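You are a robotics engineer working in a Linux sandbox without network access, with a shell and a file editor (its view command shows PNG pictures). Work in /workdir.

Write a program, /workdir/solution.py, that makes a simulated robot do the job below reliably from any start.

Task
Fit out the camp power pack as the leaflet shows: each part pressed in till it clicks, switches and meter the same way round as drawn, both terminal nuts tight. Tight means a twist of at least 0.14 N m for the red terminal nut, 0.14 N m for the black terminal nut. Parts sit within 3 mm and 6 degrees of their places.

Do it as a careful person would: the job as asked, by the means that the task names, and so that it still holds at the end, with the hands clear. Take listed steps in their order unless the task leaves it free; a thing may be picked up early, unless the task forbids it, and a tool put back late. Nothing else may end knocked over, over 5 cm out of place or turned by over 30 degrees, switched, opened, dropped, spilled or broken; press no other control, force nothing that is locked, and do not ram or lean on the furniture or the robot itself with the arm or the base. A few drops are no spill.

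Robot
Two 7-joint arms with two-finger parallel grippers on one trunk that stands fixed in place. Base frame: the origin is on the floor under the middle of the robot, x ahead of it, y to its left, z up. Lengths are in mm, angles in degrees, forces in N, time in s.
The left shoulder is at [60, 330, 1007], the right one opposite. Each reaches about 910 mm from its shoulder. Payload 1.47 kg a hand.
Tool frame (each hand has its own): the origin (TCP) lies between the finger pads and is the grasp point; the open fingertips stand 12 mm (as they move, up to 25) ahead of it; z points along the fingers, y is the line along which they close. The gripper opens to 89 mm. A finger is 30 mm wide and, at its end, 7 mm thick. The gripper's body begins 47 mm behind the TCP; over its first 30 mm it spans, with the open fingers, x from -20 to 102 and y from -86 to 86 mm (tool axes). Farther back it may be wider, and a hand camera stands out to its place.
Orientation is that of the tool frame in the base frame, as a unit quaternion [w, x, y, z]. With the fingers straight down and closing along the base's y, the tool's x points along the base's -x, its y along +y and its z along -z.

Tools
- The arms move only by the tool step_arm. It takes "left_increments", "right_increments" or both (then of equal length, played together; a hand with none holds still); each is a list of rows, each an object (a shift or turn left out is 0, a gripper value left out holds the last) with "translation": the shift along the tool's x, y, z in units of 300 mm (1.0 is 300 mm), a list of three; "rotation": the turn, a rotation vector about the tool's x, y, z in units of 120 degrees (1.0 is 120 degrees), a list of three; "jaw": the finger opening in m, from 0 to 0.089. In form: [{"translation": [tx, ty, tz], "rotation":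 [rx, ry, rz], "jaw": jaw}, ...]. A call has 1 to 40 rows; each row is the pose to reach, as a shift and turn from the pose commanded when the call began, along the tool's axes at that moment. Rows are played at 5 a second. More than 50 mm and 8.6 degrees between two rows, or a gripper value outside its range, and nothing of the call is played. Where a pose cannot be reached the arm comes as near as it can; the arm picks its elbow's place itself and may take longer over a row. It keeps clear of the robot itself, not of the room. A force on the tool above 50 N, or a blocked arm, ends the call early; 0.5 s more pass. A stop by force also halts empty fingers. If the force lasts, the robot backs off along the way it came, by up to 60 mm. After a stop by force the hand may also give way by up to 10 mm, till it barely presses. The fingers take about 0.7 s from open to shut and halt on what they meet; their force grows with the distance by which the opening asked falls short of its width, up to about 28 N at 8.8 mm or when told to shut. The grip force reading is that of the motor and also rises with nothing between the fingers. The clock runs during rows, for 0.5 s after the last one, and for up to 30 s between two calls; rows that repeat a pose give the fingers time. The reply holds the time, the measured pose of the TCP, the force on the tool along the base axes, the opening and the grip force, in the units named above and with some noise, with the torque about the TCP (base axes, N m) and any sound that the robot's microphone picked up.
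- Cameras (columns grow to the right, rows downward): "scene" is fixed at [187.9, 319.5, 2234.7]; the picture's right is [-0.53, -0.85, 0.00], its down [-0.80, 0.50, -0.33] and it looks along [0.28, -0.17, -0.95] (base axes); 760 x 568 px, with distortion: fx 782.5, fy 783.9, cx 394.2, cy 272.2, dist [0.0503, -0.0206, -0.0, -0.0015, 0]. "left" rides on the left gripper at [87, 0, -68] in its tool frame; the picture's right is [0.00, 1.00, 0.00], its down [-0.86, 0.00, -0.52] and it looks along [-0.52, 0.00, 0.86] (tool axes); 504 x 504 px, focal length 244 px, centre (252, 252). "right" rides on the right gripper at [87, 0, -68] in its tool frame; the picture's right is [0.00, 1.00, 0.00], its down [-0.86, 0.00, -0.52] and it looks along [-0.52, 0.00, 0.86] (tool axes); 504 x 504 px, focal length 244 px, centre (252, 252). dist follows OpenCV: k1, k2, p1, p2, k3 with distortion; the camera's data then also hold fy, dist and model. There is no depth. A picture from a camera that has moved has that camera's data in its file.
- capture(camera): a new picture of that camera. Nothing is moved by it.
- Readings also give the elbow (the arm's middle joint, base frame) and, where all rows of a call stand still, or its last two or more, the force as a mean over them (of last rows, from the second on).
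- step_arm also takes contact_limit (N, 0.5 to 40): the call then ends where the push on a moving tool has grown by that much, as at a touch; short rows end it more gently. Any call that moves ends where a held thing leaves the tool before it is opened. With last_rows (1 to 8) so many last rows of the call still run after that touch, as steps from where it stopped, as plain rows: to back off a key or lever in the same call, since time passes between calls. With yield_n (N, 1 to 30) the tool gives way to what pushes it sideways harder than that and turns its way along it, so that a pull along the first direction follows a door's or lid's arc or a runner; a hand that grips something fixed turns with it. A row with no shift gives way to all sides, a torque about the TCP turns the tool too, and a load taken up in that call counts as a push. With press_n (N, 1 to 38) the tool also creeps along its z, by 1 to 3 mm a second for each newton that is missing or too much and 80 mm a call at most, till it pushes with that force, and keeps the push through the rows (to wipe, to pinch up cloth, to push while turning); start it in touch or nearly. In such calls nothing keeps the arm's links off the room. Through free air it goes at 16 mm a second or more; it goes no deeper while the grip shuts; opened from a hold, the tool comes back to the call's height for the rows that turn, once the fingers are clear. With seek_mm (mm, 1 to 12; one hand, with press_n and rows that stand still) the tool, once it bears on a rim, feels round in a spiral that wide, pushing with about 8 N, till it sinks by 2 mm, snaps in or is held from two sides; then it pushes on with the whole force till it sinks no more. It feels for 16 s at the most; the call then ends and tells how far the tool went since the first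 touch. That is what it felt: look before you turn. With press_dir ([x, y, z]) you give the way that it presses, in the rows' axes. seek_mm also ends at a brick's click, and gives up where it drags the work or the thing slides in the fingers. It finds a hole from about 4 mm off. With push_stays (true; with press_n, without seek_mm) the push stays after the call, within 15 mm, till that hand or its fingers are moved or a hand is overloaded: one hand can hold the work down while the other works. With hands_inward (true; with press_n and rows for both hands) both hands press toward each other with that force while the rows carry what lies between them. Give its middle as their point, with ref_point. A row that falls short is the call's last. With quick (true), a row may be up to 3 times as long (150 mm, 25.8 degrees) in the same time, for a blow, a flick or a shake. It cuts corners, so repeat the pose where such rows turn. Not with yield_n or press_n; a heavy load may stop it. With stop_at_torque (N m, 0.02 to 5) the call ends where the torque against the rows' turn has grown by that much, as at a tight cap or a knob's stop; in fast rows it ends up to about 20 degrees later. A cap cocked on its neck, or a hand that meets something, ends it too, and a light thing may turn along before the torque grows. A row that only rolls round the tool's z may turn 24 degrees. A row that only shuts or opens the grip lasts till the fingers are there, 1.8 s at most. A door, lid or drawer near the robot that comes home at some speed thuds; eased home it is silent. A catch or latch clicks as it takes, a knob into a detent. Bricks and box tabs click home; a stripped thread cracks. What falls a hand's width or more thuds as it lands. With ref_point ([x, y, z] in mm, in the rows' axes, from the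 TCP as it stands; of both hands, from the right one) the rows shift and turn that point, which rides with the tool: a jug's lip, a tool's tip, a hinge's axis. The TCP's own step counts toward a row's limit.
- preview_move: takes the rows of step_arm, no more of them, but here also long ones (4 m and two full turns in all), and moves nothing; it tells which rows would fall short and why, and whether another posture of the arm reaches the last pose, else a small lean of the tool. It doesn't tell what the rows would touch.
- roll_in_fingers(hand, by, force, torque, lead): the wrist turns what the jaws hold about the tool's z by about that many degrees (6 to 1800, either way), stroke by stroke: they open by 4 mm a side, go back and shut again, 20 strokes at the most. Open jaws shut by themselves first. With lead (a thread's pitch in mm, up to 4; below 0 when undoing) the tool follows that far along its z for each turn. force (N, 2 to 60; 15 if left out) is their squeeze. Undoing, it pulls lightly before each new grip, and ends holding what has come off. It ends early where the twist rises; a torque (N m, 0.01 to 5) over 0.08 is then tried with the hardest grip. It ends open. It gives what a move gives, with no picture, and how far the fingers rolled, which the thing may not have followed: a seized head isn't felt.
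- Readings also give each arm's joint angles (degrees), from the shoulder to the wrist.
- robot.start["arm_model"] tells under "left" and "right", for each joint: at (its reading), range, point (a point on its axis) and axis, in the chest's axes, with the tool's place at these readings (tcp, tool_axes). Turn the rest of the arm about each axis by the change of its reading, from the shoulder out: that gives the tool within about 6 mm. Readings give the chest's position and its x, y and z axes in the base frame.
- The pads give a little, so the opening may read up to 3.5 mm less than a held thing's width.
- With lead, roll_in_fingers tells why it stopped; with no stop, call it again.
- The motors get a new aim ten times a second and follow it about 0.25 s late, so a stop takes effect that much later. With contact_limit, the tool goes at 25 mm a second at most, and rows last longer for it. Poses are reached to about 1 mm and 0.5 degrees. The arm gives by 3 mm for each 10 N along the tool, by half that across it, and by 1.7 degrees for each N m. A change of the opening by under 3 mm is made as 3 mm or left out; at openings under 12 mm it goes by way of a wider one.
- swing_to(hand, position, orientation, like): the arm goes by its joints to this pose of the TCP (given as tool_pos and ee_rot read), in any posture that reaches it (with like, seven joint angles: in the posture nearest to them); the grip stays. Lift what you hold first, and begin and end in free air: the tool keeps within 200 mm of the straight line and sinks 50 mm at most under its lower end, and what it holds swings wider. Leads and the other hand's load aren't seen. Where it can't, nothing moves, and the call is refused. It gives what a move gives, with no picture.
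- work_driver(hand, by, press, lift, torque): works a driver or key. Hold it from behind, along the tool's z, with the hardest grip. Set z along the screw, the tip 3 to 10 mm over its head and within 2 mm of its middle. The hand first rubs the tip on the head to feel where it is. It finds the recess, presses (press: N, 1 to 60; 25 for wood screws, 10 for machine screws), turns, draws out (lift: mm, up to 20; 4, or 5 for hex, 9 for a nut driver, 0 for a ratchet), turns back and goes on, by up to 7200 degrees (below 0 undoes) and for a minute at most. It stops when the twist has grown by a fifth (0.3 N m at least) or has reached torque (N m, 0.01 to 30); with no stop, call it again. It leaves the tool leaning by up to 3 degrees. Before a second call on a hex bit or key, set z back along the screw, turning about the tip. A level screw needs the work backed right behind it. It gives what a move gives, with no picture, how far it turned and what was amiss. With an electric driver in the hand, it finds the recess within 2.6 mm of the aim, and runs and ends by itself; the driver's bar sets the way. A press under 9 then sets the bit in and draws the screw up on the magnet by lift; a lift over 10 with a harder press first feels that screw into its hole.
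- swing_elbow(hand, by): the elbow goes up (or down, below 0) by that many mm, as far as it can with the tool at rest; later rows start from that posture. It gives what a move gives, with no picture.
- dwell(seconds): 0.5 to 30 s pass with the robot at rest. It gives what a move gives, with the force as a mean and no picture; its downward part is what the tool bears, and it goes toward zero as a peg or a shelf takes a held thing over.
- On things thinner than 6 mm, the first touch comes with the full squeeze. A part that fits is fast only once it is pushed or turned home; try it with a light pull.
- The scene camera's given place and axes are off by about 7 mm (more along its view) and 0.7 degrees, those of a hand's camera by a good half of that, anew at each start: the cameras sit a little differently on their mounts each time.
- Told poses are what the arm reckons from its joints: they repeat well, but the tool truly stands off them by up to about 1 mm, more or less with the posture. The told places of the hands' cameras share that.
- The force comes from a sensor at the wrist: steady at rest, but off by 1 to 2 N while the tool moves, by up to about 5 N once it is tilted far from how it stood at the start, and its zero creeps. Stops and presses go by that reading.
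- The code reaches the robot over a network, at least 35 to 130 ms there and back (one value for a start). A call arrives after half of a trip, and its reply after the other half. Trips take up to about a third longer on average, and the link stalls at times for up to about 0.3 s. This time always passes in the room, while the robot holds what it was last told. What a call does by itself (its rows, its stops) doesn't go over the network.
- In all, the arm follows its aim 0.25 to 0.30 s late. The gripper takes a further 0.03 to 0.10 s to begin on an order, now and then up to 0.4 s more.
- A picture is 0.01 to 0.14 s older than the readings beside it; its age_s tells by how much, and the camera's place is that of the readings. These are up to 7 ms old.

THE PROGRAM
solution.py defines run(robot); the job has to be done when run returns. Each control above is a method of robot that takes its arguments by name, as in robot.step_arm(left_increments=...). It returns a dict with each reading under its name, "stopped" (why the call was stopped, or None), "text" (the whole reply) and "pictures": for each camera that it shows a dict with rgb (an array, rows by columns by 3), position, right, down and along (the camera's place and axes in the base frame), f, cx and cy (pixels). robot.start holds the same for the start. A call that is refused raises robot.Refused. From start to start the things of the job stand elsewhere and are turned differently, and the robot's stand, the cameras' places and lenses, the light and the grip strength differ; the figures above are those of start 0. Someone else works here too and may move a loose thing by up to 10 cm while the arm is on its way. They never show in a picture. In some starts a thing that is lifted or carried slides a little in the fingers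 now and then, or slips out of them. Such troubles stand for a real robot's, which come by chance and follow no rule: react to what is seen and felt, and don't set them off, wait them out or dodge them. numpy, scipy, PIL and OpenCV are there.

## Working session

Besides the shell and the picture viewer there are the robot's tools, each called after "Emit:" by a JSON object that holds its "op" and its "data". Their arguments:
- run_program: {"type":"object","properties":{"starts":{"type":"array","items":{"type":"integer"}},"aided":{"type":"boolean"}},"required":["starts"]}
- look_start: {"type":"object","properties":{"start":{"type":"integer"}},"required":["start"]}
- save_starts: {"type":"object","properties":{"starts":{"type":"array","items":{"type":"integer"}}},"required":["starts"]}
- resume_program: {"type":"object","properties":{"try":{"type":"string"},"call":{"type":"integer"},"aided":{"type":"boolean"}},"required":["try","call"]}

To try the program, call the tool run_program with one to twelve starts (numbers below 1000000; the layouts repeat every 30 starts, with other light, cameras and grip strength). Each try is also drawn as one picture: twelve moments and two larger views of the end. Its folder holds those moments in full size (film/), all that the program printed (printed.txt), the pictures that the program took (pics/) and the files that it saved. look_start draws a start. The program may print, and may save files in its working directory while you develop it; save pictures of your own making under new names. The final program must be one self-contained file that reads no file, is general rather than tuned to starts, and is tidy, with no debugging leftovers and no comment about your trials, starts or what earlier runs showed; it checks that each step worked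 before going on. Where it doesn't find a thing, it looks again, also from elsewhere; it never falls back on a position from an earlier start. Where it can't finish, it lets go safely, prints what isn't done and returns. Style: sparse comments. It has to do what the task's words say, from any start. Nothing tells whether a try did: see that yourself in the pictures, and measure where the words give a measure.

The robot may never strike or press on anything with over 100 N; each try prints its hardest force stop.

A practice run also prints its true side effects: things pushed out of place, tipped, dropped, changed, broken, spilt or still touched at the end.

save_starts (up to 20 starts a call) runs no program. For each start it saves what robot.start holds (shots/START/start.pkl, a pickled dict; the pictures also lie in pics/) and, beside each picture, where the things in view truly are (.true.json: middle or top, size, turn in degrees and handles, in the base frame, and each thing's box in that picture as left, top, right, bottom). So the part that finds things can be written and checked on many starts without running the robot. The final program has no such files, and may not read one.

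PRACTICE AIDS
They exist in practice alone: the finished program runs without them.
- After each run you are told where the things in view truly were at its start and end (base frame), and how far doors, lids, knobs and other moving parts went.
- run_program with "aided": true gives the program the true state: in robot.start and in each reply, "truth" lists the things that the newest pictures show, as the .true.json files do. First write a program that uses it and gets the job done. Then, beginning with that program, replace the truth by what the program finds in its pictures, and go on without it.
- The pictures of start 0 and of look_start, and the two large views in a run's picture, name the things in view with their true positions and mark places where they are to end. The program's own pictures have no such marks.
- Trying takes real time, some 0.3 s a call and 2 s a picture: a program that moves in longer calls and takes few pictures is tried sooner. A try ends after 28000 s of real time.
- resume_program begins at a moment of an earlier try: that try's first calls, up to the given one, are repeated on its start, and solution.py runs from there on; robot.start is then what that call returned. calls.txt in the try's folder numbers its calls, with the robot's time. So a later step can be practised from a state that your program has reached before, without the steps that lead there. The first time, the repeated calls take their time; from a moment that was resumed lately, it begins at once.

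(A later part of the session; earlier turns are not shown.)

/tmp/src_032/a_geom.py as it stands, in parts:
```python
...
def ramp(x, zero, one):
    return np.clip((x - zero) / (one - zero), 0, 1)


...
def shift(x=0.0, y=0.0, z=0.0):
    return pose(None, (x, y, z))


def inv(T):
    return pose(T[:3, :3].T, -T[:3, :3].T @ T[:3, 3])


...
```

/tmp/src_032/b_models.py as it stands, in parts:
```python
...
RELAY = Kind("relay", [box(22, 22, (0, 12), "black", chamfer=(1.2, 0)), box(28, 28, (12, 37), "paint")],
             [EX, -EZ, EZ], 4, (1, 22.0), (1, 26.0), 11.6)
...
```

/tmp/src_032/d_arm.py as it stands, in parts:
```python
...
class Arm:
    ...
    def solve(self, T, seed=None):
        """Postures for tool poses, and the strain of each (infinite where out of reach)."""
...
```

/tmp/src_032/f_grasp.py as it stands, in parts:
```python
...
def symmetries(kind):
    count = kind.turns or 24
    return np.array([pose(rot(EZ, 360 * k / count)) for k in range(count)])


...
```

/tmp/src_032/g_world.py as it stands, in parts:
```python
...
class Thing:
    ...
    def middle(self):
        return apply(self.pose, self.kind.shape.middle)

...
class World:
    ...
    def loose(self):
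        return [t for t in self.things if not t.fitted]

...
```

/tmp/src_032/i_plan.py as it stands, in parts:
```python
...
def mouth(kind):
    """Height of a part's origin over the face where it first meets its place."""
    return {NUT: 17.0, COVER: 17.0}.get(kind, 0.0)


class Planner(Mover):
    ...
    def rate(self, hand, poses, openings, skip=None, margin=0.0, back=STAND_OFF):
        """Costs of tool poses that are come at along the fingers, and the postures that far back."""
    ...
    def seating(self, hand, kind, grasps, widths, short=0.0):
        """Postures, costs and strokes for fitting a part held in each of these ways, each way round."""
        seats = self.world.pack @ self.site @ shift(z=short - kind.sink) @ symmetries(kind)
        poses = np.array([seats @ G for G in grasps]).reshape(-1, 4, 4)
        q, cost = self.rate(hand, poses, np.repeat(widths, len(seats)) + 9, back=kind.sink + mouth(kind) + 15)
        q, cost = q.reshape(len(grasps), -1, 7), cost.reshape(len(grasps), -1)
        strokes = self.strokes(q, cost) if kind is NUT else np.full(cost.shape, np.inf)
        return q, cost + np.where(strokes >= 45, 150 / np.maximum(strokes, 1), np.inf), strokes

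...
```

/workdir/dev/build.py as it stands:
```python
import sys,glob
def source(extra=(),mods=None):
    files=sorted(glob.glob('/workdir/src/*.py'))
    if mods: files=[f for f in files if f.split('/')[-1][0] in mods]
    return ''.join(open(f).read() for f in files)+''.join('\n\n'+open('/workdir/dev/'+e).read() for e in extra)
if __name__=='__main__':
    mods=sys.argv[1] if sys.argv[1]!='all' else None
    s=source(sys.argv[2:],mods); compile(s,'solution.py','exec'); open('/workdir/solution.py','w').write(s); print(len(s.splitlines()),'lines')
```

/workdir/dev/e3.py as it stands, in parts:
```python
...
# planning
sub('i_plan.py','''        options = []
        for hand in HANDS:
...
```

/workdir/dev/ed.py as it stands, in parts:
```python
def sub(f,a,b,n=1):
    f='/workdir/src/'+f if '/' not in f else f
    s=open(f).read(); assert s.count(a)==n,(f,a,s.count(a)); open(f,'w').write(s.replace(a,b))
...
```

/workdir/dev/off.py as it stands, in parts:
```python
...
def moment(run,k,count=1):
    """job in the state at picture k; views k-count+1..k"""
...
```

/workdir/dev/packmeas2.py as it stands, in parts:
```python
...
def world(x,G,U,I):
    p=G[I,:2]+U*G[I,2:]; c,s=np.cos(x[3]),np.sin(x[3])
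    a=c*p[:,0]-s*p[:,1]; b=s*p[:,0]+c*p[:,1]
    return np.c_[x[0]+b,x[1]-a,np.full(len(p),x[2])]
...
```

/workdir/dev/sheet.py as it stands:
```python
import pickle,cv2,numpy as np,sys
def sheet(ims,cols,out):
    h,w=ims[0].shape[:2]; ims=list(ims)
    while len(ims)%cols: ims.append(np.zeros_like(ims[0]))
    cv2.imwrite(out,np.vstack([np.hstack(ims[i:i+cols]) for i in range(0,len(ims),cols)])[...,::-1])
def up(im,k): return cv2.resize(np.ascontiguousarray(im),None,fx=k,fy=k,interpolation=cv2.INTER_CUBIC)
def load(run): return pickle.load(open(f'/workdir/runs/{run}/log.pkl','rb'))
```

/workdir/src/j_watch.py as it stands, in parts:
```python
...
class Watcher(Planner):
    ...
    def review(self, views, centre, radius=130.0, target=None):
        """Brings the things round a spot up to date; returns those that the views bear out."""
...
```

```bash
cd /workdir; sed -n '325,410p' runs/032_start60/trace.txt | cut -c1-200; echo ------; sed -n '672,700p' runs/032_start62/trace.txt | cut -c1-200
```

```text
CLOSE_IN
PLAN 5.0 black lighter outlet right at [ 671. -482.  755.] lean 24 w36 o50 snug=True to None (0.2s)
   281 [543|798]  r  p=[728.7, -128.3, 907.8] f=[0.2, 0.4, -0.1] o=49.9/0.0 q=[13, 47, 5, 60, -2, 68, -22]  
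   282 [546|801] swing r  p=[651.4, -503.1, 855.9] f=[0.0, 0.3, -0.1] o=49.9/0.0 q=[-31, 31, 10, 98, 25, 47, -89]  
   284 picture #26 right
CONFIRM* black lighter outlet True  fit 0.68 moved [0.4 0.6] 0.1
TAKE
   285 [549|804]  r  p=[659.8, -495.7, 829.7] f=[-0.1, 0.3, 0.0] o=49.9/0.0 q=[-30, 34, 10, 98, 25, 44, -89]  
   286 [551|806]  r {'contact_limit': 5.0} p=[671.8, -479.4, 787.5] f=[-0.2, 0.4, 0.0] o=49.9/0.2 q=[-28, 39, 11, 97, 26, 38, -90]  
   287 [553|808]  r  p=[671.8, -479.6, 787.8] f=[-0.1, 0.4, 0.2] o=36.0/28.2 q=[-28, 39, 11, 97, 26, 38, -90]  
   288 [554|810]  r  p=[671.1, -480.3, 832.6] f=[-0.2, 0.2, -0.5] o=36.0/27.9 q=[-28, 34, 10, 97, 25, 43, -87]  
FIT
   289 [555|812]  r  p=[671.5, -480.5, 916.5] f=[-0.2, 0.5, -0.4] o=36.0/28.0 q=[-28, 28, 10, 93, 23, 53, -82]  
   290 [558|815] swing r  p=[710.6, 120.0, 915.8] f=[0.0, 0.2, -0.4] o=36.0/28.1 q=[36, 56, -1, 50, -2, 50, 7]  
   291 [559|816]  r  p=[725.5, 131.8, 892.8] f=[-0.6, 0.2, 1.7] o=36.0/27.5 q=[35, 65, -1, 37, -2, 54, 6]  
TROUBLE in fit: the right arm stopped short
RECOVER
   292 [561|820]  r {'contact_limit': 12.0} p=[724.4, 131.0, 922.1] f=[0.0, 0.7, -0.4] o=36.0/28.0 q=[35, 69, -1, 25, -2, 62, 6]  
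PULL_OUT True (0.0s)
SET_ASIDE
LAY_DOWN
   293 [564|825] swing r  p=[591.3, -221.9, 922.3] f=[0.2, 0.4, -0.5] o=36.0/27.8 q=[-2, 20, 5, 101, 24, 67, -113]  
   294 [566|827]  r  p=[591.3, -222.0, 837.8] f=[0.3, 0.3, -0.1] o=36.0/28.0 q=[-2, 26, 6, 105, 26, 56, -118]  
   296 picture #27 right
LOCATE 0 [-0.3  0.2  0.1] [ 0.  -0.1  0. ]
   297 [570|834]  r {'contact_limit': 4.0} p=[592.3, -222.8, 788.0] f=[-0.1, 0.2, 0.5] o=36.0/27.9 q=[-2, 32, 6, 106, 27, 51, -120] TOUCH 
   298 [571|835]  r  p=[591.5, -222.3, 788.0] f=[0.0, 0.3, 0.1] o=49.9/0.0 q=[-2, 32, 6, 106, 27, 51, -120]  
   299 [573|837]  r  p=[599.0, -251.8, 855.7] f=[-0.2, 0.1, -0.4] o=49.9/0.1 q=[-5, 26, 5, 102, 24, 61, -119]  
   301 picture #28 right
CONFIRM* black lighter outlet True  fit 0.66 moved [0.1 0.2] 0.7
   302 [577|841] swing r  p=[249.6, -610.0, 1060.4] f=[-0.1, 0.5, -0.1] o=49.9/0.0 q=[-55, -28, -1, 128, 0, 80, 1]  

CLOSE_IN
PLAN 3.3 black lighter outlet left at [ 593. -224.  755.] lean 24 w36 o50 snug=True to None (0.3s)
   303 [579|843]  l  p=[249.7, 609.6, 1059.9] f=[-0.4, -0.1, -0.2] o=49.9/0.1 q=[-54, -28, -1, 128, 0, 80, 1]  
   304 [580|844]  l  p=[250.0, 609.9, 1209.4] f=[-0.2, -0.1, -0.5] o=49.9/0.0 q=[-53, -20, -2, 97, -1, 104, 1]  
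   305 [584|847] swing l  p=[435.3, -45.3, 1209.8] f=[-0.8, -1.0, 0.2] o=49.9/0.1 q=[25, -2, 13, 87, 15, 76, -37]  
   306 [587|851]  l  p=[584.9, -195.3, 856.4] f=[-0.8, -0.9, 0.0] o=49.9/0.0 q=[33, 48, 13, 73, 5, 39, -37]  
   308 picture #29 left
CONFIRM* black lighter outlet True  fit 0.73 moved [0.9 0.1] 0.4
TAKE
   309 [590|854]  l  p=[588.8, -207.7, 829.6] f=[-1.2, -1.1, 0.0] o=49.9/0.1 q=[35, 53, 12, 69, 4, 38, -36]  
   310 [593|857]  l {'contact_limit': 5.0} p=[594.1, -224.7, 786.5] f=[-0.9, -1.0, 0.1] o=49.9/0.2 q=[37, 61, 12, 62, 4, 37, -36]  
   311 [594|858]  l  p=[594.1, -224.7, 786.5] f=[-0.9, -1.0, 0.1] o=24.0/0.1 q=[37, 61, 12, 62, 4, 37, -36]  
   312 [596|859]  l  p=[594.1, -224.7, 786.5] f=[-1.0, -1.1, 0.1] o=49.9/0.1 q=[37, 61, 12, 62, 4, 37, -36]  
   313 [597|860]  l  p=[586.3, -196.7, 856.0] f=[-0.8, -1.2, 0.4] o=49.9/0.0 q=[33, 49, 13, 73, 5, 39, -36]  
TROUBLE in take: the fingers did not close as expected on the black lighter outlet
RECOVER
   314 [599|862]  l {'contact_limit': 12.0} p=[585.9, -196.5, 891.5] f=[-1.1, -1.1, -0.1] o=49.9/0.0 q=[33, 46, 14, 71, 4, 43, -36]  
PULL_OUT True (0.0s)
   315 [602|864]  l  p=[472.5, -84.7, 1159.6] f=[-1.0, -1.0, 0.5] o=49.9/0.2 q=[25, 6, 17, 86, 12, 68, -35]  
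   316 [606|868] swing l  p=[250.8, 609.7, 1160.0] f=[0.0, -0.3, -0.1] o=49.9/0.1 q=[-54, -24, -2, 108, 0, 96, 1]  
   317 [607|869]  l  p=[249.5, 609.3, 1059.7] f=[-0.2, -0.4, 0.1] o=49.9/0.2 q=[-53, -28, -2, 128, -1, 80, 1]  

CLOSE_IN
PLAN 6.4 black lighter outlet left at [ 594. -224.  755.] lean 24 w36 o50 snug=True to None (0.3s)
   318 [609|871]  l  p=[250.1, 609.6, 1209.8] f=[-0.4, -0.3, 0.0] o=49.9/0.1 q=[-51, -20, -3, 97, -1, 104, 1]  
   319 [612|873] swing l  p=[435.4, -46.5, 1210.0] f=[-0.9, -0.9, 0.2] o=49.9/0.1 q=[29, -2, 10, 87, 14, 76, -36]  
   320 [615|877]  l  p=[585.9, -195.4, 856.6] f=[-1.0, -0.9, -0.2] o=49.9/0.1 q=[37, 48, 8, 73, 10, 39, -39]  
   322 picture #30 left
CONFIRM* black lighter outlet False GONE fit 0.73 moved [0. 0.] 0.0
DISCOVER 1 ['black lighter outlet [ 617. -309.  755.] r0 0.75']
PLAN 7.3 black lighter outlet right at [ 617. -309.  755.] lean 24 w36 o50 snug=True to None (0.1s)
   323 [620|881]  l  p=[437.3, -45.5, 1209.6] f=[-0.5, -1.3, -0.4] o=49.9/0.0 q=[29, -2, 10, 87, 14, 76, -36]  
   324 [623|884] swing l  p=[250.6, 609.6, 1209.9] f=[-0.3, -0.1, -0.1] o=49.9/0.1 q=[-54, -20, -1, 96, -1, 104, 1]  
   325 [625|885]  l  p=[250.1, 609.1, 1060.2] f=[-0.4, -0.5, 0.1] o=49.9/0.0 q=[-52, -28, -2, 128, -1, 80, 2]  
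   326 [627|887] swing r  p=[638.0, -288.4, 855.9] f=[0.0, -0.1, -0.3] o=49.9/0.1 q=[11, 45, -2, 69, -12, 86, -32]  
   328 picture #31 right
CONFIRM* black lighter outlet True  fit 0.68 moved [-0.6  0.4] 1.4
TAKE
   329 [629|891]  r  p=[627.8, -296.1, 829.3] f=[0.1, 0.1, 0.2] o=49.9/0.2 q=[11, 44, -2, 76, -13, 80, -32]  
   330 [632|893]  r {'contact_limit': 5.0} p=[615.3, -309.0, 788.0] f=[0.0, 0.1, 0.1] o=49.9/0.1 q=[10, 44, -2, 83, -13, 73, -32]  
   331 [633|895]  r  p=[615.3, -308.9, 788.0] f=[0.1, 0.1, 0.1] o=36.0/27.7 q=[10, 44, -2, 83, -13, 73, -32]  
   332 [634|897]  r  p=[615.1, -308.5, 832.8] f=[0.2, 0.1, -0.2] o=36.0/28.1 q=[10, 40, -2, 82, -13, 78, -33]  
FIT
TROUBLE in fit: out of reach
RECOVER
   333 [636|900]  r {'contact_limit': 12.0} p=[615.4, -308.9, 868.1] f=[0.2, 0.2, -0.2] o=36.0/27.6 q=[10, 38, -2, 80, -13, 82, -34]  
PULL_OUT True (0.0s)
SET_ASIDE
LAY_DOWN
   334 [639|904] swing r  p=[591.2, -223.2, 868.2] f=[-0.3, 0.3, -0.3] o=36.0/28.3 q=[-1, 24, 4, 104, 25, 60, 64]  
   335 [640|905]  r  p=[592.2, -222.5, 838.1] f=[-0.1, 0.0, -0.2] o=36.0/28.4 q=[-1, 27, 5, 105, 26, 57, 62]  
   337 picture #32 right
LOCATE 0 [-0.2 -0.3  0.2] [-0.  0.  0.]
   338 [645|911]  r {'contact_limit': 4.0} p=[592.6, -222.5, 788.3] f=[0.1, -0.2, 0.2] o=36.0/28.1 q=[-1, 32, 5, 106, 27, 51, 59] TOUCH 
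------
   549 picture #49 left
   551 picture #50 right
LOCATE 0 [ 0.5 -0.1  0.1] [-0.  -0.2 -0. ]
LOCATE 0 [-0.1 -0.6  0.3] [-0.1  0.  -0. ]
   552 [922|1311]  r  p=[610.7, -330.8, 910.2] f=[0.4, -0.7, -0.9] o=36.0/0.0 q=[-13, 37, 3, 76, 24, 91, 143]  
   553 [924|1315]  r {'contact_limit': 5.0} p=[598.7, -308.9, 872.7] f=[0.7, -0.7, -1.4] o=36.0/0.2 q=[-11, 36, 3, 85, 25, 84, 142]  
   554 [926|1317]  r  p=[598.6, -308.5, 872.8] f=[-0.1, 0.2, -0.9] o=23.9/27.9 q=[-11, 36, 3, 85, 25, 84, 142]  
   555 [928|1319]  l  p=[594.5, -260.0, 845.8] f=[0.1, -0.2, 0.4] o=34.0/0.1 q=[44, 54, 5, 71, 12, 21, 130]  
   556 [929|1321]  l  p=[572.7, -222.8, 906.4] f=[0.1, -0.4, 0.2] o=34.0/0.0 q=[42, 40, 6, 86, 14, 21, 128]  
FIT
   557 [932|1325]  l  p=[423.6, -62.2, 1270.1] f=[-0.1, -0.1, 0.5] o=34.0/0.1 q=[39, -9, 4, 92, 12, 64, 136]  
   558 [936|1330] swing l  p=[249.6, 610.1, 1270.4] f=[0.0, 0.0, 0.4] o=34.0/0.1 q=[-56, -14, 0, 79, 0, 114, 0]  
   559 [938|1332]  l  p=[249.3, 609.3, 1059.2] f=[-0.1, 0.0, 0.2] o=34.0/0.0 q=[-56, -27, 0, 128, 0, 80, 0]  
TROUBLE in fit: out of reach
RECOVER
SET_ASIDE
LAY_DOWN
   560 [944|1341] swing r  p=[562.9, -157.8, 872.7] f=[0.5, -0.3, -1.2] o=23.9/27.7 q=[7, 31, 6, 90, 13, 77, -142]  
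   561 [945|1343]  r  p=[564.7, -157.8, 838.0] f=[0.7, -0.5, -1.4] o=23.9/27.9 q=[7, 34, 6, 91, 13, 73, -143]  
   563 picture #51 right
LOCATE 0 [-0.1 -0.3 -0. ] [-0.1  0.3 -0.1]
   564 [949|1349]  r {'contact_limit': 4.0} p=[563.5, -157.4, 789.6] f=[0.8, -0.8, -0.4] o=23.9/27.7 q=[7, 38, 7, 93, 13, 68, -144] TOUCH 
   565 [950|1350]  r  p=[563.5, -157.4, 789.6] f=[0.9, -0.4, -1.3] o=37.9/0.0 q=[7, 38, 7, 93, 13, 68, -144]  
   566 [952|1351]  r  p=[590.4, -172.8, 857.7] f=[0.8, -0.5, -1.7] o=37.9/0.0 q=[5, 37, 7, 82, 12, 79, -143]  
   568 picture #52 right
CONFIRM* yellow switch True  fit 0.94 moved [-0.1 -0.2] 0.3
   569 [957|1356] swing r  p=[249.3, -610.0, 1060.7] f=[1.1, -0.3, -0.9] o=37.9/0.1 q=[-55, -28, 0, 128, 0, 80, 0]  

CLOSE_IN
```

```bash
cd /workdir; cat src/d_arm.py; cat dev/x_trace.py dev/x_fault.py
```

```text
# ---------------------------------------------------------------- the arms

LENS = pose(np.column_stack([EY, (-0.857, 0, -0.515), (-0.515, 0, 0.857)]), (87, 0, -68))
WIDE_OPEN = 88.0
JOINT_STIFFNESS = np.array([1500.0, 1500, 1000, 1000, 1000, 800, 800])


def other(hand):
    return HANDS[hand == "left"]


def tip(opening):
    """How far the fingertips stand ahead of the TCP."""
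    return 12.0 + 55.0 * (np.sqrt(1 - ((opening / 2 - 8.2) / 55.0) ** 2) - 0.752)


@functools.lru_cache(maxsize=256)
def hand_blocks(opening, sweep=0.0):
    """The hand in its tool frame, drawn out backward by `sweep`; the pads and their backs come first."""
    h, t = opening / 2, tip(opening)
    finger = [((-15, h, t - 37), (15, h + 7, t)), ((-9, h + 7, t - 37), (9, h + 13.5, t - 9)),
              ((-14, h, t - 72), (14, h + 20, t - 37)), ((-8, h + 20, t - 100), (8, h + 34, t - 45)),
              ((-7, h + 34, t - 100), (7, min(h + 53, 87), t - 57))]
    body = [((-21, -53, -70), (29, 53, -47)), ((-28, -53, -95), (32, 53, -70)), ((-38, -54, -175), (38, 54, -95)),
            ((-55, -17, -119), (-25, 17, -81)), ((72, -18, -99), (111, 18, -63)), ((36, -8, -127), (85, 8, -86)),
            ((-42, -42, -290), (42, 42, -175))]
    flip = np.array([1, -1, 1])
    out = np.array([block(lo * f, hi * f) for lo, hi in np.array(finger) for f in (1, flip)] + [block(*b) for b in body])
    out[:, 3:, 2] += (-sweep / 2, sweep / 2)
    return out


def beams(a, b, radius):
    """Blocks round the lines from points a to points b."""
    x = unit(b - a)
    y = unit(np.cross(x, (0.02, 0.03, 1.0)))
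    half = np.full(a.shape, float(radius))
    half[:, 0] = np.linalg.norm(b - a, axis=1) / 2 + 0.8 * radius
    return np.stack([x, y, np.cross(x, y), (a + b) / 2, half], 1)


class Arm:
    """Kinematics of one arm, for many postures at once."""

    def __init__(self, model, chest):
        self.points, self.axes = np.array(model["point"]) + chest, unit(model["axis"])
        self.at, self.limits = np.array(model["at"]), np.array(model["range"]).T
        self.tool = pose(np.array(model["tool_axes"]).T, np.array(model["tcp"]) + chest)
        self.cross = np.cross(np.eye(3), self.axes[:, None])
        self.shoulder, self.sign = self.points[0], np.sign(self.axes[0, 2])

    def forward(self, q):
        """Tool poses, and a point on each joint's axis with its direction."""
        turn = np.radians(q - self.at)[..., None, None]
        steps = np.tile(np.eye(4), (len(q), 7, 1, 1))
        steps[..., :3, :3] += np.sin(turn) * self.cross + (1 - np.cos(turn)) * (self.cross @ self.cross)
        steps[..., :3, 3] = self.points - np.einsum("njab,jb->nja", steps[..., :3, :3], self.points)
        for k in range(1, 7):
            steps[:, k] = steps[:, k - 1] @ steps[:, k]
        points = np.einsum("njab,jb->nja", steps[..., :3, :3], self.points) + steps[..., :3, 3]
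        return steps[:, 6] @ self.tool, points, np.einsum("njab,jb->nja", steps[..., :3, :3], self.axes)

    def links(self, q):
        """Blocks round the wrist and the forearm."""
        T, points, _ = self.forward(q)
        wrist = points[:, 5]
        on_axis = T[:, :3, 3] + T[:, :3, 2] * ((wrist - T[:, :3, 3]) * T[:, :3, 2]).sum(1, keepdims=True)
        return np.stack([beams(on_axis, wrist, 46), beams(wrist, points[:, 3], 60)], 1)

    def give(self, q):
        """Shift and turn of the tool for each newton on it, along the base's axes."""
        T, points, axes = (a[0] for a in self.forward(q[None]))
        J = np.c_[np.cross(axes, T[:3, 3] - points) / 1000, axes]
        joints = J.T @ (J[:, :3] / JOINT_STIFFNESS[:, None])
        wrist = T[:3, :3] @ np.diag([0.15, 0.15, 0.3]) @ T[:3, :3].T
        return np.vstack([joints[:3] * 1000 + wrist, np.degrees(joints[3:])])

    def apart(self, T):
        """How far the hand keeps from the other arm's column."""
        ends = np.array([T[:, :3, 3], T[:, :3, 3] - 200 * T[:, :3, 2]]) - self.shoulder * (1, -1, 1)
        return np.linalg.norm(ends[..., :2], axis=2).min(0)

    def seed(self, T):
        to = T[:, :3, 3] - 247 * T[:, :3, 2] - self.shoulder
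        q = np.tile([0.0, 10, 0, 95, 0, 70, 0], (len(T), 1))
        q[:, 0] = self.sign * np.degrees(np.arctan2(to[:, 1], to[:, 0]))
        now, _, axes = self.forward(q)
        rest = Rotation.from_matrix(T[:, :3, :3] @ now[:, :3, :3].transpose(0, 2, 1)).as_quat()
        q[:, 6] = wrap(2 * np.degrees(np.arctan2((rest[:, :3] * axes[:, 6]).sum(1), rest[:, 3])))
        return q

    def solve(self, T, seed=None):
        """Postures for tool poses, and the strain of each (infinite where out of reach)."""
        T = np.asarray(T).reshape(-1, 4, 4)
        if not len(T):
            return np.zeros((0, 7)), np.zeros(0)
        q = self.seed(T) if seed is None else np.array(np.broadcast_to(seed, (len(T), 7)), float)
        for k in range(24):
            now, points, axes = self.forward(q)
            miss = np.c_[(T[:, :3, 3] - now[:, :3, 3]) / 300,
                         Rotation.from_matrix(T[:, :3, :3] @ now[:, :3, :3].transpose(0, 2, 1)).as_rotvec()]
            J = np.concatenate([np.cross(axes, now[:, None, :3, 3] - points) / 300, axes], 2)
            ease = -np.radians(q) * (0, 0, 0.5, 0, 0.2, 0, 0) * (k < 16 and seed is None)
            square = J.transpose(0, 2, 1) @ J + 0.002 * np.eye(6)
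            step = ease + (J @ np.linalg.solve(square, (miss - (ease[:, None] @ J)[:, 0])[..., None]))[..., 0]
            q += np.degrees(step) * np.minimum(1, 0.4 / (np.abs(step).max(1, keepdims=True) + 1e-9))
            q[:, 3] = np.maximum(q[:, 3], 27)
            if seed is None:
                q[:, 6] = wrap(q[:, 6])
        spare = np.minimum(q - self.limits[0], self.limits[1] - q).min(1)
        strain = (np.maximum(0, 25 - spare) / 12 + np.maximum(0, 62 - q[:, 3]) / 12 + 3 * ramp(self.apart(T), 330, 250)
                  + np.maximum(0, 25 - q[:, 5]) / 15 + np.abs(q[:, 4]) / 90 + np.abs(q[:, 6]) / 400)
        reached = (np.linalg.norm(miss, axis=1) < 0.003) & (spare > 5) & (q[:, 3] > 32) & (np.abs(q[:, 0]) < 125)
        return q, np.where(reached & (self.apart(T) > 250), strain, np.inf)


class Body:
    """The robot and its latest readings."""

    def __init__(self, robot):
        self.robot, self.now = robot, dict(robot.start)
        chest = np.array(robot.start["chest position"])
        self.arms = {h: Arm(robot.start["arm_model"][h], chest) for h in HANDS}
        self.cameras = {h: Camera() for h in HANDS}
        self.clicked = False

    def call(self, name, **arguments):
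        reply = getattr(self.robot, name)(**arguments)
        self.now.update(reply)
        self.clicked |= bool(re.search(r"heard:.*(snap|click)", reply.get("text", "")))
        return reply

    def tool(self, hand):
        w, x, y, z = self.now[hand + "_ee_rot"]
        return pose(Rotation.from_quat([x, y, z, w]).as_matrix(), self.now[hand + "_tool_pos"])

    def joints(self, hand):
        return np.array(self.now[hand + "_joint angles"], float)

    def opening(self, hand):
        return float(self.now[hand + "_opening"])

    def force(self, hand):
        return np.array(self.now[hand + "_ft_force"], float)

    def blocks(self, hand):
        return np.concatenate([moved(hand_blocks(self.opening(hand)), self.tool(hand)),
                               self.arms[hand].links(self.joints(hand)[None])[0]])

    def play(self, hand, poses, jaw=None, hold=0, **options):
        """Takes the tool through poses, one a row, counted from where it is now."""
        back = inv(self.tool(hand))
        grip = {} if jaw is None else {"jaw": float(np.clip(jaw, 0, WIDE_OPEN)) / 1000}
        rows = [dict(translation=((back @ T)[:3, 3] / 300).tolist(),
                     rotation=(turn_of((back @ T)[:3, :3]) / 120).tolist(), **grip) for T in poses]
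        return self.call("step_arm", **{hand + "_increments": rows + rows[-1:] * hold}, **options)

    def line(self, hand, goal, speed=200.0, hold=0, **options):
        """Moves the tool straight to a pose."""
        start = self.tool(hand)
        distance, turn = gap(start, goal)
        count = int(np.clip(np.ceil(max(distance / speed * 5, turn / 8)), 1, 40 - hold))
        return self.play(hand, [blend(start, goal, k / count) for k in range(1, count + 1)], hold=hold, **options)

    def jaws(self, hand, opening):
        row = {"jaw": float(np.clip(opening, 0, WIDE_OPEN)) / 1000}
        return self.call("step_arm", **{hand + "_increments": [row, row]})

    def swing(self, hand, goal, q):
        x, y, z, w = Rotation.from_matrix(goal[:3, :3]).as_quat().tolist()
        return self.call("swing_to", hand=hand, position=goal[:3, 3].tolist(), orientation=[w, x, y, z],
                         like=[float(a) for a in q])

    def view(self, hand, reply):
        in_sight = np.concatenate([self.blocks(hand)[:11], self.blocks(other(hand))])
        return View(reply["pictures"][hand], self.cameras[hand], self.tool(hand), in_sight)

    def picture(self, hand):
        self.call("dwell", seconds=0.5)
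        return self.view(hand, self.call("capture", camera=hand))
import traceback


def _wrap(cls, name, before=None, after=None):
    inner = getattr(cls, name)

    def outer(self, *a, **k):
        if before:
            note(before(self, *a, **k))
        t0 = time.process_time()
        try:
            out = inner(self, *a, **k)
        except Trouble as e:
            note(f"TROUBLE in {name}: {e}")
            raise
        except Exception as e:
            if not getattr(e, "noted", False):
                note("CRASH", traceback.format_exc())
            e.noted = True
            raise
        if after:
            note(after(self, out, *a, **k), f"({time.process_time() - t0:.1f}s)")
        return out
    setattr(cls, name, outer)


def _d(A, B):
    D = inv(A) @ B
    return f"{D[:3, 3].round(1)} {turn_of(D[:3, :3]).round(1)}"


STATES = {}


def _state(m):
    w = m.world
    th = lambda t: (t.kind.name, t.colour, t.pose.copy(), t.fitted)
    return dict(pack=w.pack, leaflet=w.leaflet, table=w.table, things=[th(t) for t in w.things], site=m.site,
                held={h: (th(x.thing), x.pose.copy(), x.width, x.rest) for h, x in m.held.items() if x},
                cameras={h: (c.offset.copy(), c.grey) for h, c in m.cameras.items()})


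def _step(m, kind, colour, x, y):
    STATES[f"call{CALLS[0]}"] = _state(m)
    return f"STEP {[s[2:] for s in STEPS].index((x, y))} {colour} {kind.name} call {CALLS[0]} t={m.now['time_s']:.0f}"


def _pic(m, out, hand):
    STATES[len(LOG) - 1] = _state(m)
    return ""


_picture = Body.picture


def _picture2(self, hand):
    out = _picture(self, hand)
    _pic(self, out, hand)
    return out


Body.picture = _picture2
_wrap(Job, "step", _step)
_wrap(Planner, "plan", None, lambda m, p, *a: f"PLAN {p.cost:.1f} {p.thing} {p.hand} " + (f"SLIDE {p.means} {p.thing.middle.round()} by {p.move.round()}" if isinstance(p, Slide) else f"at {p.thing.middle.round()} lean {angle(p.pose[:3, 2], -EZ):.0f} w{p.grasp.width:.0f} o{p.opening:.0f} snug={p.grasp.snug} to {None if p.target is None else p.target[:3, 3].round()}" if p.thing else ""))
_confirm = Watcher.confirm


def _confirm2(self, sights, thing, closely):
    before = thing.pose
    out = _confirm(self, sights, thing, closely)
    if closely or thing not in self.world.things or gap(before, thing.pose)[0] > 2.5:
        note(f"CONFIRM{'*' * closely} {thing} {out} {'' if thing in self.world.things else 'GONE'} fit {thing.fit:.2f} moved {(thing.pose - before)[:2, 3].round(1)} {gap(before, thing.pose)[1]:.1f}")
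    return out


Watcher.confirm = _confirm2
_discover = discover


def discover(*a, **k):
    out = _discover(*a, **k)
    if out:
        note("DISCOVER" + "!" * bool(k), len(out), [f"{t} {t.middle.round()} r{t.rest} {t.fit:.2f}" for t in out] if len(out) < 6 else "")
    return out


_locate = Watcher.locate


def _locate2(self, hand, *a, **k):
    before = self.held[hand].pose
    out = _locate(self, hand, *a, **k)
    D = self.held[hand].pose @ inv(before)
    middle = self.held[hand].thing.kind.shape.middle
    note(f"LOCATE 0 {(apply(self.held[hand].pose, middle) - apply(before, middle)).round(1)} {turn_of(D[:3, :3]).round(1)}")
    return out


Watcher.locate = _locate2
_marks = Watcher.read_marks


def _marks2(self, hand, view):
    before = self.held[hand].pose
    out = _marks(self, hand, view)
    note(f"MARKS {turn_of(before[:3, :3].T @ self.held[hand].pose[:3, :3])[2]:.1f}")
    return out


Watcher.read_marks = _marks2
_wrap(Watcher, "search", lambda m, k, c: f"SEARCH {c} {k.name}" if (k, c) in m.missing() else "")
_wrap(Watcher, "take_stock", None, lambda m, o, *a: f"STOCK missing {[(k.name, c) for k, c in m.missing()]}")
_wrap(Watcher, "sight_pack", None, lambda m, o, *a: f"PACK {o[1]:.2f} {_d(m.world.pack, o[0])}")
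_wrap(Fitter, "sits_low", None, lambda m, o, *a: f"LOW {o}")
_wrap(Handler, "pull_out", None, lambda m, o, *a: f"PULL_OUT {o}")
_slid = Watcher.has_slid


def _slid2(self, hand, view):
    before = self.held[hand].pose
    out = _slid(self, hand, view)
    if out:
        middle = self.held[hand].thing.kind.shape.middle
        note(f"SLID {(apply(self.held[hand].pose, middle) - apply(before, middle)).round(1)} {gap(before, self.held[hand].pose)[1]:.0f}")
    return out


Watcher.has_slid = _slid2
_wrap(Fitter, "press", None, lambda m, o, hand, *a: f"PRESSED {m.clicked} {o:.0f}N " + (f"h={m.height(hand, m.world.pack @ m.site @ shift(z=-m.held[hand].thing.kind.sink)):.1f}" if m.held[hand] else ""))


def _seated(m, out, hand, seat):
    hold = m.held[hand]
    D = inv(m.tool(hand)) @ seat
    STATES[f"true{len(LOG) - 1}"] = (D, m.clicked)
    return f"SEATED {out} {m.clicked} err {(D - hold.pose)[:3, 3].round(1)} {turn_of(D[:3, :3] @ hold.pose[:3, :3].T).round(1)} F={m.load(hand)[2]:.0f}"


_wrap(Fitter, "press_in", None, _seated)
_wrap(Fitter, "seek", None, lambda m, o, *a: f"SEEK {o}")
_wrap(Fitter, "twist", None, lambda m, o, *a: f"     twist {o:.2f}")
for _cls, _n in ((Handler, "hand_over"), (Handler, "lay_down"), (Handler, "set_aside"), (Fitter, "fit"), (Fitter, "push_home"), (Job, "recover"), (Watcher, "look_at"), (Handler, "take"), (Handler, "slide"), (Handler, "close_in"), (Fitter, "retake"), (Fitter, "wriggle"), (Mover, "untangle"), (Fitter, "find_pack_again")):
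    _wrap(_cls, _n, lambda *a, _n=_n, **k: _n.upper())
_wrap(Job, "gather", lambda m, k: f"GATHER {[(str(t), s.round()) for t, s in m.fallen]}" if m.fallen else "")
_run = run
_job_step = Job.step


def _go_on(self, *a):
    try:
        _job_step(self, *a)
    except Exception as e:
        note("GAVE UP", traceback.format_exc())
        print("GAVE UP", a[1], a[0].name, repr(e))
        self.stick_hand = None
        try:
            self.recover()
        except Exception:
            note(traceback.format_exc())
        GIVEN.append(1)
        self.fallen, self.mislaid = [], []
        if len(GIVEN) > 2:
            raise Trouble("too many")


GIVEN = []
Job.step = _go_on


def run(robot):
    STATES["model"] = {k: robot.start[k] for k in ("arm_model", "chest position")}
    try:
        _run(robot)
    except Exception:
        note(traceback.format_exc())
        print(traceback.format_exc()[-600:])
    finally:
        pickle.dump(STATES, open("states.pkl", "wb"))
        save_log()
FAULTS = {}
_hover, _press_in, _push_home = Fitter.hover, Fitter.press_in, Fitter.push_home


def _index(m):
    return [s[2:] for s in STEPS].index(tuple(m.site[:2, 3]))


def _drop(m, hand):
    hold = m.held[hand]
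    m.jaws(hand, hold.width + 8)
    m.jaws(hand, hold.width - 12)
    m.check(hand, m.now)


def _hover2(m, hand):
    fault = FAULTS.get(_index(m))
    if fault == "up":
        del FAULTS[_index(m)]
        m.rise(hand, max(920 - m.tool(hand)[2, 3], 1))
        note("FAULT up", m.tool(hand)[:3, 3].round())
        _drop(m, hand)
    out = _hover(m, hand)
    if fault in ("seat", "face"):
        del FAULTS[_index(m)]
        m.rise(hand, RNG.uniform(5, 25) if fault == "seat" else 55)
        if fault == "face":
            to = np.clip(m.site[:3, 3] + (*RNG.uniform(-70, 70, 2), 0), (-140, -85, 0), (140, 85, 0)) - m.site[:3, 3]
            m.line(hand, shift(*(m.world.pack[:3, :3] @ to)) @ m.tool(hand), 100, contact_limit=5)
        note("FAULT", fault, apply(inv(m.world.pack), m.tool(hand)[:3, 3]).round())
        _drop(m, hand)
        out = _hover(m, hand)
    return out


def _press_in2(m, hand, seat):
    global FIRM
    firm = FIRM
    if FAULTS.get(_index(m)) == "click":
        FIRM = (8,)
    try:
        return _press_in(m, hand, seat)
    finally:
        FIRM = firm


def _push_home2(m, hand, thing):
    if FAULTS.get(_index(m)) == "click":
        del FAULTS[_index(m)]
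        note("FAULT click")
        return False
    return _push_home(m, hand, thing)


Fitter.hover, Fitter.press_in, Fitter.push_home = _hover2, _press_in2, _push_home2
_run2 = run


def run(robot):
    global RNG
    RNG = np.random.default_rng(int(np.abs(robot.start["left_joint angles"]).sum() * 10))
    FAULTS.update(zip(RNG.permutation(20)[:6].tolist(), ("seat", "face", "face", "face", "up", "click")))
    if RNG.random() < 0.5:
        FAULTS[18] = "face"
    print("faults", FAULTS)
    _run2(robot)
```

```bash
cd /workdir/dev; cat allplans.sh t_plan.py ed.py
```

```text
cd /workdir/dev; export OMP_NUM_THREADS=1 OPENBLAS_NUM_THREADS=1; python t_plan.py 0 1 2 3 4 5 6 7 8 9 10 11 12 13 > /tmp/p1.txt 2>&1 & 
python t_plan.py 14 15 16 17 18 19 20 21 22 23 24 26 27 28 29 > /tmp/p2.txt 2>&1; wait; cat /tmp/p1.txt /tmp/p2.txt
from off import *
def world_for(n,m):
    load_world(n,m.world)
if __name__=='__main__':
  for n in map(int,sys.argv[1:]):
    class R: start=start(n)
    m=Planner(R); world_for(n,m); w=m.world; t0=time.time(); out=[]
    for i,(kind,col,x,y) in enumerate(STEPS):
        m.aim_at(x,y); c=[t for t in w.loose() if t.kind is kind and t.colour==col]; txt=''
        for k in range(4):
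            p=m.plan(c)
            if isinstance(p,Slide):
                txt+=f'{p.hand[0]}{p.cost:.0f}-{p.means}{(inv(w.pack)[:3,:3]@p.move)[:2].round()}'; 
                if p.means=='stick':
                    m.stick_hand=p.hand; s=m.plan([t for t in w.things if t.kind is COVER]); m.stick_hand=None; txt+=f'(cover {s.hand} {s.cost:.0f} {getattr(s,"target",0) is not None} tilt {angle((p.start@inv(STICK.pose))[:3,0],EZ):.0f} wide {abs(p.start[:3,1]@unit(p.move))<.5})'
                p.thing.pose=shift(*p.move)@p.thing.pose; p.target=1; continue
            if p.target is None: break
            txt+=f'{p.hand[0]}{p.cost:.0f}'+('' if p.grasp.snug else '~')+('>' if p.thing in c else f'[{p.thing}]'); p.thing.pose=p.target
        if not np.isfinite(p.cost) or p.target is not None: txt+='FAIL(%s)'%(apply(inv(w.pack),c[0].middle)[:2].round()); t=c[0]
        else: t=p.thing; txt+=f'{p.hand[0]}{p.cost:.0f}' if txt or p.cost>6.5 else ''
        if txt: out.append(f'{i}{kind.name[:2]}:'+txt)
        t.pose=w.pack@shift(x,y,-kind.sink); t.fitted=True
    print(n,f'{time.time()-t0:.0f}s',' '.join(out),flush=True)
def sub(f,a,b,n=1):
    f='/workdir/src/'+f if '/' not in f else f
    s=open(f).read(); assert s.count(a)==n,(f,a,s.count(a)); open(f,'w').write(s.replace(a,b))
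def between(f,a,b,new):
    f='/workdir/src/'+f
    s=open(f).read(); i=s.index(a); j=s.index(b,i+1) if b else len(s); open(f,'w').write(s[:i]+new+s[j:])
```

```bash
cd /workdir/dev; time bash allplans.sh > /tmp/plans_old.txt; cat > /tmp/e.py <<'E'
from ed import *
sub('i_plan.py','''        q, cost = self.rate(hand, poses, np.repeat(widths, len(seats)) + 9, back=kind.sink + mouth(kind) + 15)
''','''        lift = kind.sink + mouth(kind) + 15
        q, cost = self.rate(hand, poses, np.repeat(widths, len(seats)) + 9, back=lift)
        k = np.flatnonzero(np.isfinite(cost))
        q[k], strain = self.arms[hand].solve(shift(z=lift + 10) @ poses[k], q[k])
        cost[k] = np.maximum(cost[k], strain + 2 * ramp(q[k, 3], 50, 38))
''')
E
PYTHONPATH=. python /tmp/e.py
```

```text
real	6m49.935s
user	12m59.051s
sys	0m3.139s
```

```bash
cd /workdir/dev; bash allplans.sh > /tmp/plans_new.txt; f(){ sed -E 's/^([0-9]+) [0-9]+s/\1/' $1; }; diff <(f /tmp/plans_old.txt) <(f /tmp/plans_new.txt) | grep '^[<>]' | sort -k2,2n -s | cut -c1-260; grep -c FAIL /tmp/plans_old.txt /tmp/plans_new.txt
```

```text
< 2 3li:l23-drag[-155.   41.]l9>l2 6sw:l7>r3 7sw:l7 9sw:r8>r3 16fu:l12>l3 18co:l16-drag[ -41. -155.]l1
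> 2 3li:l23-drag[-155.   41.]l9>l2 6sw:l7>r3 7sw:l7>r3 9sw:r8>r3 16fu:l12>l3 18co:l16-drag[ -41. -155.]l1
< 26 4US:r6>l2 6sw:l9>r3 12fu:l9>l4 13fu:l9>l4 19ke:r7~>r3
> 26 4US:r6>l2 6sw:l9>r3 7sw:l7>r3 12fu:l9>l5 13fu:l9>l4 19ke:r7~>r3
/tmp/plans_old.txt:0
/tmp/plans_new.txt:0
```

```bash
cd /workdir/dev; export OMP_NUM_THREADS=1; cat > /tmp/t.py <<'E'
from off import *
for run,k in (('032_start60',27),('032_start60',32),('032_start62',51)):
    m,vs=moment(run,k); hand='right'; hold=m.held[hand]; kind=hold.thing.kind
    for short in (0,3,7):
        q,cost,strokes=(a[0] for a in m.seating(hand,kind,[inv(hold.pose)],[hold.width],short))
        seats=m.site@shift(z=-kind.sink)@symmetries(kind); above=m.world.pack@shift(z=kind.sink+mouth(kind)+14)@seats@inv(hold.pose)
        ok=np.isfinite(cost); qq,s=m.arms[hand].solve(above[ok],q[ok])
        print(run,short,cost[ok],s,qq[:,3],qq[:,6])
E
PYTHONPATH=. python /tmp/t.py
```

```text
Traceback (most recent call last):
  File "/tmp/t.py", line 1, in <module>
    from off import *
  File "/workdir/dev/off.py", line 1, in <module>
    from build import *; from geo import start, truth; import time, pickle, sys, glob
                         ^^^^^^^^^^^^^^^^^^^^^^^^^^^^
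  File "/workdir/dev/geo.py", line 1, in <module>
    import numpy as np, cv2, pickle, json
ModuleNotFoundError: No module named 'cv2'
```

```bash
cd /workdir/dev; export OMP_NUM_THREADS=1; PYTHONPATH=.:$PYTHONPATH python /tmp/t.py
```

```text
032_start60 0 [4.32 4.54] [2.14 2.32] [36.79 35.  ] [  6.42 -12.77]
032_start60 3 [4.38] [2.14] [36.79] [6.42]
032_start60 7 [4.47] [2.14] [36.79] [6.42]
032_start60 0 [6.23] [4.03] [36.35] [167.17]
032_start60 3 [6.3] [4.03] [36.35] [167.17]
032_start60 7 [6.4] [4.03] [36.35] [167.17]
032_start62 0 [] [] [] []
032_start62 3 [] [] [] []
032_start62 7 [] [] [] []
```

```bash
cd /workdir/dev; export OMP_NUM_THREADS=1; cat > /tmp/e.py <<'E'
from ed import *
sub('i_plan.py','2 * ramp(q[k, 3], 50, 38)','5 * ramp(q[k, 3], 48, 36)')
E
PYTHONPATH=. python /tmp/e.py; for r in 60 64 66 67 69; do echo == $r; grep -n -B14 -A22 "did not close as expected" ../runs/032_start$r/trace.txt | grep -E "PLAN|CONFIRM|DISCOVER|TROUBLE|o=.*/" | grep -E "PLAN|CONFIRM|DISCOVER|TROUBLE" | cut -c1-170; done
```

```text
== 60
358-PLAN 3.3 black lighter outlet left at [ 593. -224.  755.] lean 24 w36 o50 snug=True to None (0.3s)
364-CONFIRM* black lighter outlet True  fit 0.73 moved [0.9 0.1] 0.4
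371:TROUBLE in take: the fingers did not close as expected on the black lighter outlet
380-PLAN 6.4 black lighter outlet left at [ 594. -224.  755.] lean 24 w36 o50 snug=True to None (0.3s)
385-CONFIRM* black lighter outlet False GONE fit 0.73 moved [0. 0.] 0.0
386-DISCOVER 1 ['black lighter outlet [ 617. -309.  755.] r0 0.75']
387-PLAN 7.3 black lighter outlet right at [ 617. -309.  755.] lean 24 w36 o50 snug=True to None (0.1s)
393-CONFIRM* black lighter outlet True  fit 0.68 moved [-0.6  0.4] 1.4
1191-PLAN 7.8 orange fuse left at [492. 236. 745.] lean 0 w34 o48 snug=True to [643. 265. 744.] (2.6s)
1198-CONFIRM* orange fuse True  fit 0.80 moved [-0.1  0.7] 0.2
1205:TROUBLE in take: the fingers did not close as expected on the orange fuse
1210-PLAN 9.0 orange fuse right at [492. 236. 745.] lean 10 w34 o48 snug=True to [ 615. -241.  744.] (2.7s)
1216-CONFIRM* orange fuse True  fit 0.77 moved [0.6 6.5] 0.5
== 64
417-PLAN 2.6 blue switch left at [468. 411. 751.] lean 0 w26 o40 snug=True to None (0.3s)
422-CONFIRM* blue switch True  fit 0.75 moved [-0.8  0.5] 0.3
429:TROUBLE in take: the fingers did not close as expected on the blue switch
434-PLAN 5.0 blue switch left at [468. 411. 751.] lean 20 w26 o40 snug=True to None (0.8s)
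437-CONFIRM* blue switch False GONE fit 0.75 moved [0. 0.] 0.0
438-DISCOVER 1 ['blue switch [385. 405. 751.] r0 0.84']
439-PLAN 2.6 blue switch left at [385. 405. 751.] lean 0 w26 o40 snug=True to None (0.2s)
442-CONFIRM* blue switch True  fit 0.74 moved [ 0.  -0.3] 0.9
== 66
158-PLAN 2.5 black nut right at [ 484. -248.  749.] lean 0 w28 o42 snug=True to None (0.5s)
163-CONFIRM* black nut True  fit 0.73 moved [-0.1 -0.3] 0.6
170:TROUBLE in take: the fingers did not close as expected on the black nut
177-PLAN 3.8 black nut right at [ 484. -249.  749.] lean 12 w28 o42 snug=True to None (0.5s)
180-CONFIRM* black nut False GONE fit 0.73 moved [0. 0.] 0.0
181-DISCOVER 1 ['black nut [ 413. -288.  749.] r0 0.83']
182-PLAN 2.0 black nut right at [ 413. -288.  749.] lean 0 w28 o42 snug=True to None (0.3s)
185-CONFIRM* black nut True  fit 0.76 moved [ 0.4 -0.2] 1.7
== 67
417-PLAN 3.1 blue switch left at [603. 263. 751.] lean 0 w26 o40 snug=True to None (0.3s)
423-CONFIRM* blue switch True  fit 0.70 moved [-0.5  0.2] 1.4
430:TROUBLE in take: the fingers did not close as expected on the blue switch
435-PLAN 4.8 blue switch left at [602. 263. 751.] lean 10 w26 o40 snug=True to None (0.9s)
438-CONFIRM* blue switch False GONE fit 0.70 moved [0. 0.] 0.0
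439-DISCOVER 1 ['blue switch [655. 245. 751.] r1 0.63']
440-PLAN 5.3 blue switch left at [655. 245. 751.] lean 10 w26 o40 snug=True to None (0.0s)
443-CONFIRM* blue switch True  fit 0.70 moved [0.4 0.5] 2.0
== 69
1232-PLAN 2.7 red fuse left at [698. 474. 745.] lean 0 w29 o43 snug=True to None (0.4s)
1237-CONFIRM* red fuse True  fit 0.86 moved [-0.1 -0.7] 0.0
1244:TROUBLE in take: the fingers did not close as expected on the red fuse
1249-PLAN 3.8 red fuse left at [698. 473. 745.] lean 0 w29 o43 snug=True to None (0.4s)
1252-CONFIRM* red fuse False GONE fit 0.86 moved [0. 0.] 0.0
1253-DISCOVER 1 ['red fuse [672. 516. 745.] r0 0.82']
1254-PLAN 3.8 red fuse left at [672. 516. 745.] lean 0 w29 o43 snug=True to None (0.0s)
1257-CONFIRM* red fuse True  fit 0.81 moved [ 0.2 -0.5] 0.2
```

```bash
cd /workdir/dev; export OMP_NUM_THREADS=1; sed -n '1188,1222p' ../runs/032_start60/trace.txt | cut -c1-150; grep -n -E "picture #13[2-6] " -A3 ../runs/032_start61/trace.txt | grep -v "o=" | cut -c1-150; cat > /tmp/t.py <<'E'
from off import *
for k in (134,135):
    m,vs=moment('032_start61',k); w=m.world
    rel=[t for t in w.loose() if t.kind is RELAY]
    print([(t.middle.round(),t.rest) for t in rel])
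    for t in rel[:1]:
        seen=m.review(vs,t.middle,target=t); print(k,t in seen,t.fit,t.middle.round(1),[str(x) for x in seen])
E
PYTHONPATH=.:$PYTHONPATH python /tmp/t.py
```

```text
STEP 15 orange fuse call 949 t=1580

CLOSE_IN
PLAN 7.8 orange fuse left at [492. 236. 745.] lean 0 w34 o48 snug=True to [643. 265. 744.] (2.6s)
   950 [1585|2389]  r  p=[491.1, -7.1, 1119.2] f=[-0.2, -0.2, 0.2] o=17.9/0.0 q=[39, 10, 0, 80, -4, 86, 39]  
   951 [1589|2392] swing r  p=[250.6, -610.6, 1120.0] f=[-0.3, -0.1, -0.1] o=17.9/0.0 q=[-54, -26, -1, 116, -1, 89, 1]  
   952 [1590|2393]  r  p=[250.1, -610.2, 1060.3] f=[-0.1, 0.0, 0.3] o=17.9/0.0 q=[-54, -27, -2, 128, -1, 80, 1]  
   953 [1591|2395]  l  p=[250.0, 610.1, 1060.5] f=[0.0, -0.6, -0.3] o=48.0/0.1 q=[-55, -27, -1, 128, 0, 80, 0]  
   954 [1593|2396] swing l  p=[492.1, 235.0, 842.3] f=[-0.1, -0.6, -0.3] o=48.0/0.1 q=[4, 6, 8, 133, -2, 42, 19]  
   956 picture #83 left
CONFIRM* orange fuse True  fit 0.80 moved [-0.1  0.7] 0.2
TAKE
   957 [1595|2399]  l  p=[491.4, 236.3, 811.6] f=[0.1, -0.6, 0.0] o=48.0/0.1 q=[4, 10, 8, 134, -2, 37, 18]  
   958 [1598|2402]  l {'contact_limit': 5.0} p=[492.2, 236.3, 767.3] f=[0.0, -0.6, -0.3] o=48.0/0.1 q=[5, 16, 7, 135, -4, 30, 20]  
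   959 [1599|2404]  l  p=[493.3, 235.5, 769.7] f=[0.4, -1.9, 2.9] o=22.4/0.2 q=[5, 16, 7, 134, -4, 30, 20]  
   960 [1600|2406]  l  p=[492.3, 236.1, 767.2] f=[-0.1, -0.5, -0.3] o=48.0/0.1 q=[5, 16, 7, 135, -4, 29, 20]  
   961 [1602|2407]  l  p=[492.2, 236.3, 841.4] f=[0.0, -0.6, -0.8] o=48.0/0.0 q=[4, 6, 8, 133, -1, 41, 18]  
TROUBLE in take: the fingers did not close as expected on the orange fuse
RECOVER
   962 [1604|2410] swing l  p=[250.5, 610.1, 1059.3] f=[0.0, -0.6, -0.2] o=48.0/0.1 q=[-55, -27, 0, 128, 0, 80, 0]  

CLOSE_IN
PLAN 9.0 orange fuse right at [492. 236. 745.] lean 10 w34 o48 snug=True to [ 615. -241.  744.] (2.7s)
   963 [1608|2417]  r  p=[249.9, -610.3, 1060.1] f=[-0.1, -0.2, 0.1] o=48.0/0.0 q=[-54, -28, -2, 128, -1, 80, 1]  
   964 [1610|2418]  r  p=[250.1, -610.6, 1210.0] f=[-0.3, -0.1, 0.0] o=48.0/0.0 q=[-52, -20, -3, 96, -1, 104, 1]  
   965 [1613|2422] swing r  p=[348.9, 58.7, 1210.0] f=[-0.2, -0.1, -0.2] o=48.0/0.0 q=[44, 2, 14, 76, -9, 96, 52]  
   966 [1617|2425]  r  p=[480.3, 236.4, 844.7] f=[-0.3, 0.0, -0.1] o=48.0/0.1 q=[49, 50, 11, 65, -18, 59, 59]  
   968 picture #84 right
CONFIRM* orange fuse True  fit 0.77 moved [0.6 6.5] 0.5
TAKE
   969 [1620|2430]  r  p=[485.5, 241.9, 811.6] f=[-0.3, -0.2, -0.2] o=48.0/0.1 q=[50, 55, 10, 61, -19, 59, 60]  
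   970 [1622|2433]  r {'contact_limit': 5.0} p=[493.3, 242.6, 769.2] f=[-0.5, -0.3, -0.1] o=48.0/0.0 q=[50, 60, 9, 60, -19, 55, 60]  
   971 [1624|2435]  r  p=[493.2, 242.6, 769.2] f=[-0.4, -0.3, 0.0] o=33.9/28.5 q=[50, 60, 9, 60, -19, 55, 60]  
   972 [1625|2437]  r  p=[492.9, 242.8, 813.8] f=[-0.2, -0.3, 0.2] o=33.9/28.6 q=[50, 57, 10, 59, -18, 60, 59]  
LAY_DOWN
895:   793 picture #132 left
896-LOCATE 0 [0.3 0.  0. ] [ 0.  0. -0.]
--
900:   798 picture #133 left
901-CONFIRM* grey relay True  fit 0.68 moved [-11.1  -5.5] 89.5
903-
--
908:   803 picture #134 right
909-CONFIRM* grey relay False  fit 0.68 moved [0. 0.] 0.0
910-LOOK_AT
--
913:   807 picture #135 right
914-CONFIRM* grey relay False  fit 0.68 moved [0. 0.] 0.0
915-SEARCH grey relay
916-LOOK_AT
--
918:   810 picture #136 right
920-   813 picture #137 right
921-DISCOVER 1 ['grey relay [558. -24. 758.] r1 0.79']
[(array([555., -24., 758.]), 1)]
134 True 0.7519452231554299 [557.8 -24.2 758.5] ['yellow fuse', 'grey relay']
[(array([555., -24., 758.]), 1)]
135 False 0.0 [555.5 -24.1 758.5] ['yellow fuse']
```

```bash
cd /workdir; export OMP_NUM_THREADS=1; python dev/build.py all; python dev/chk.py; python dev/build.py all log.py x_trace.py; rm -rf /tmp/src_033; cp -r src /tmp/src_033; df -h /workdir | tail -1
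```

```text
2750 lines
undefined set()
self attrs set()
unused ['run'] [] ['run']
longest 137
2974 lines
/dev/vda        252G  8.3G   73G  11% /
```

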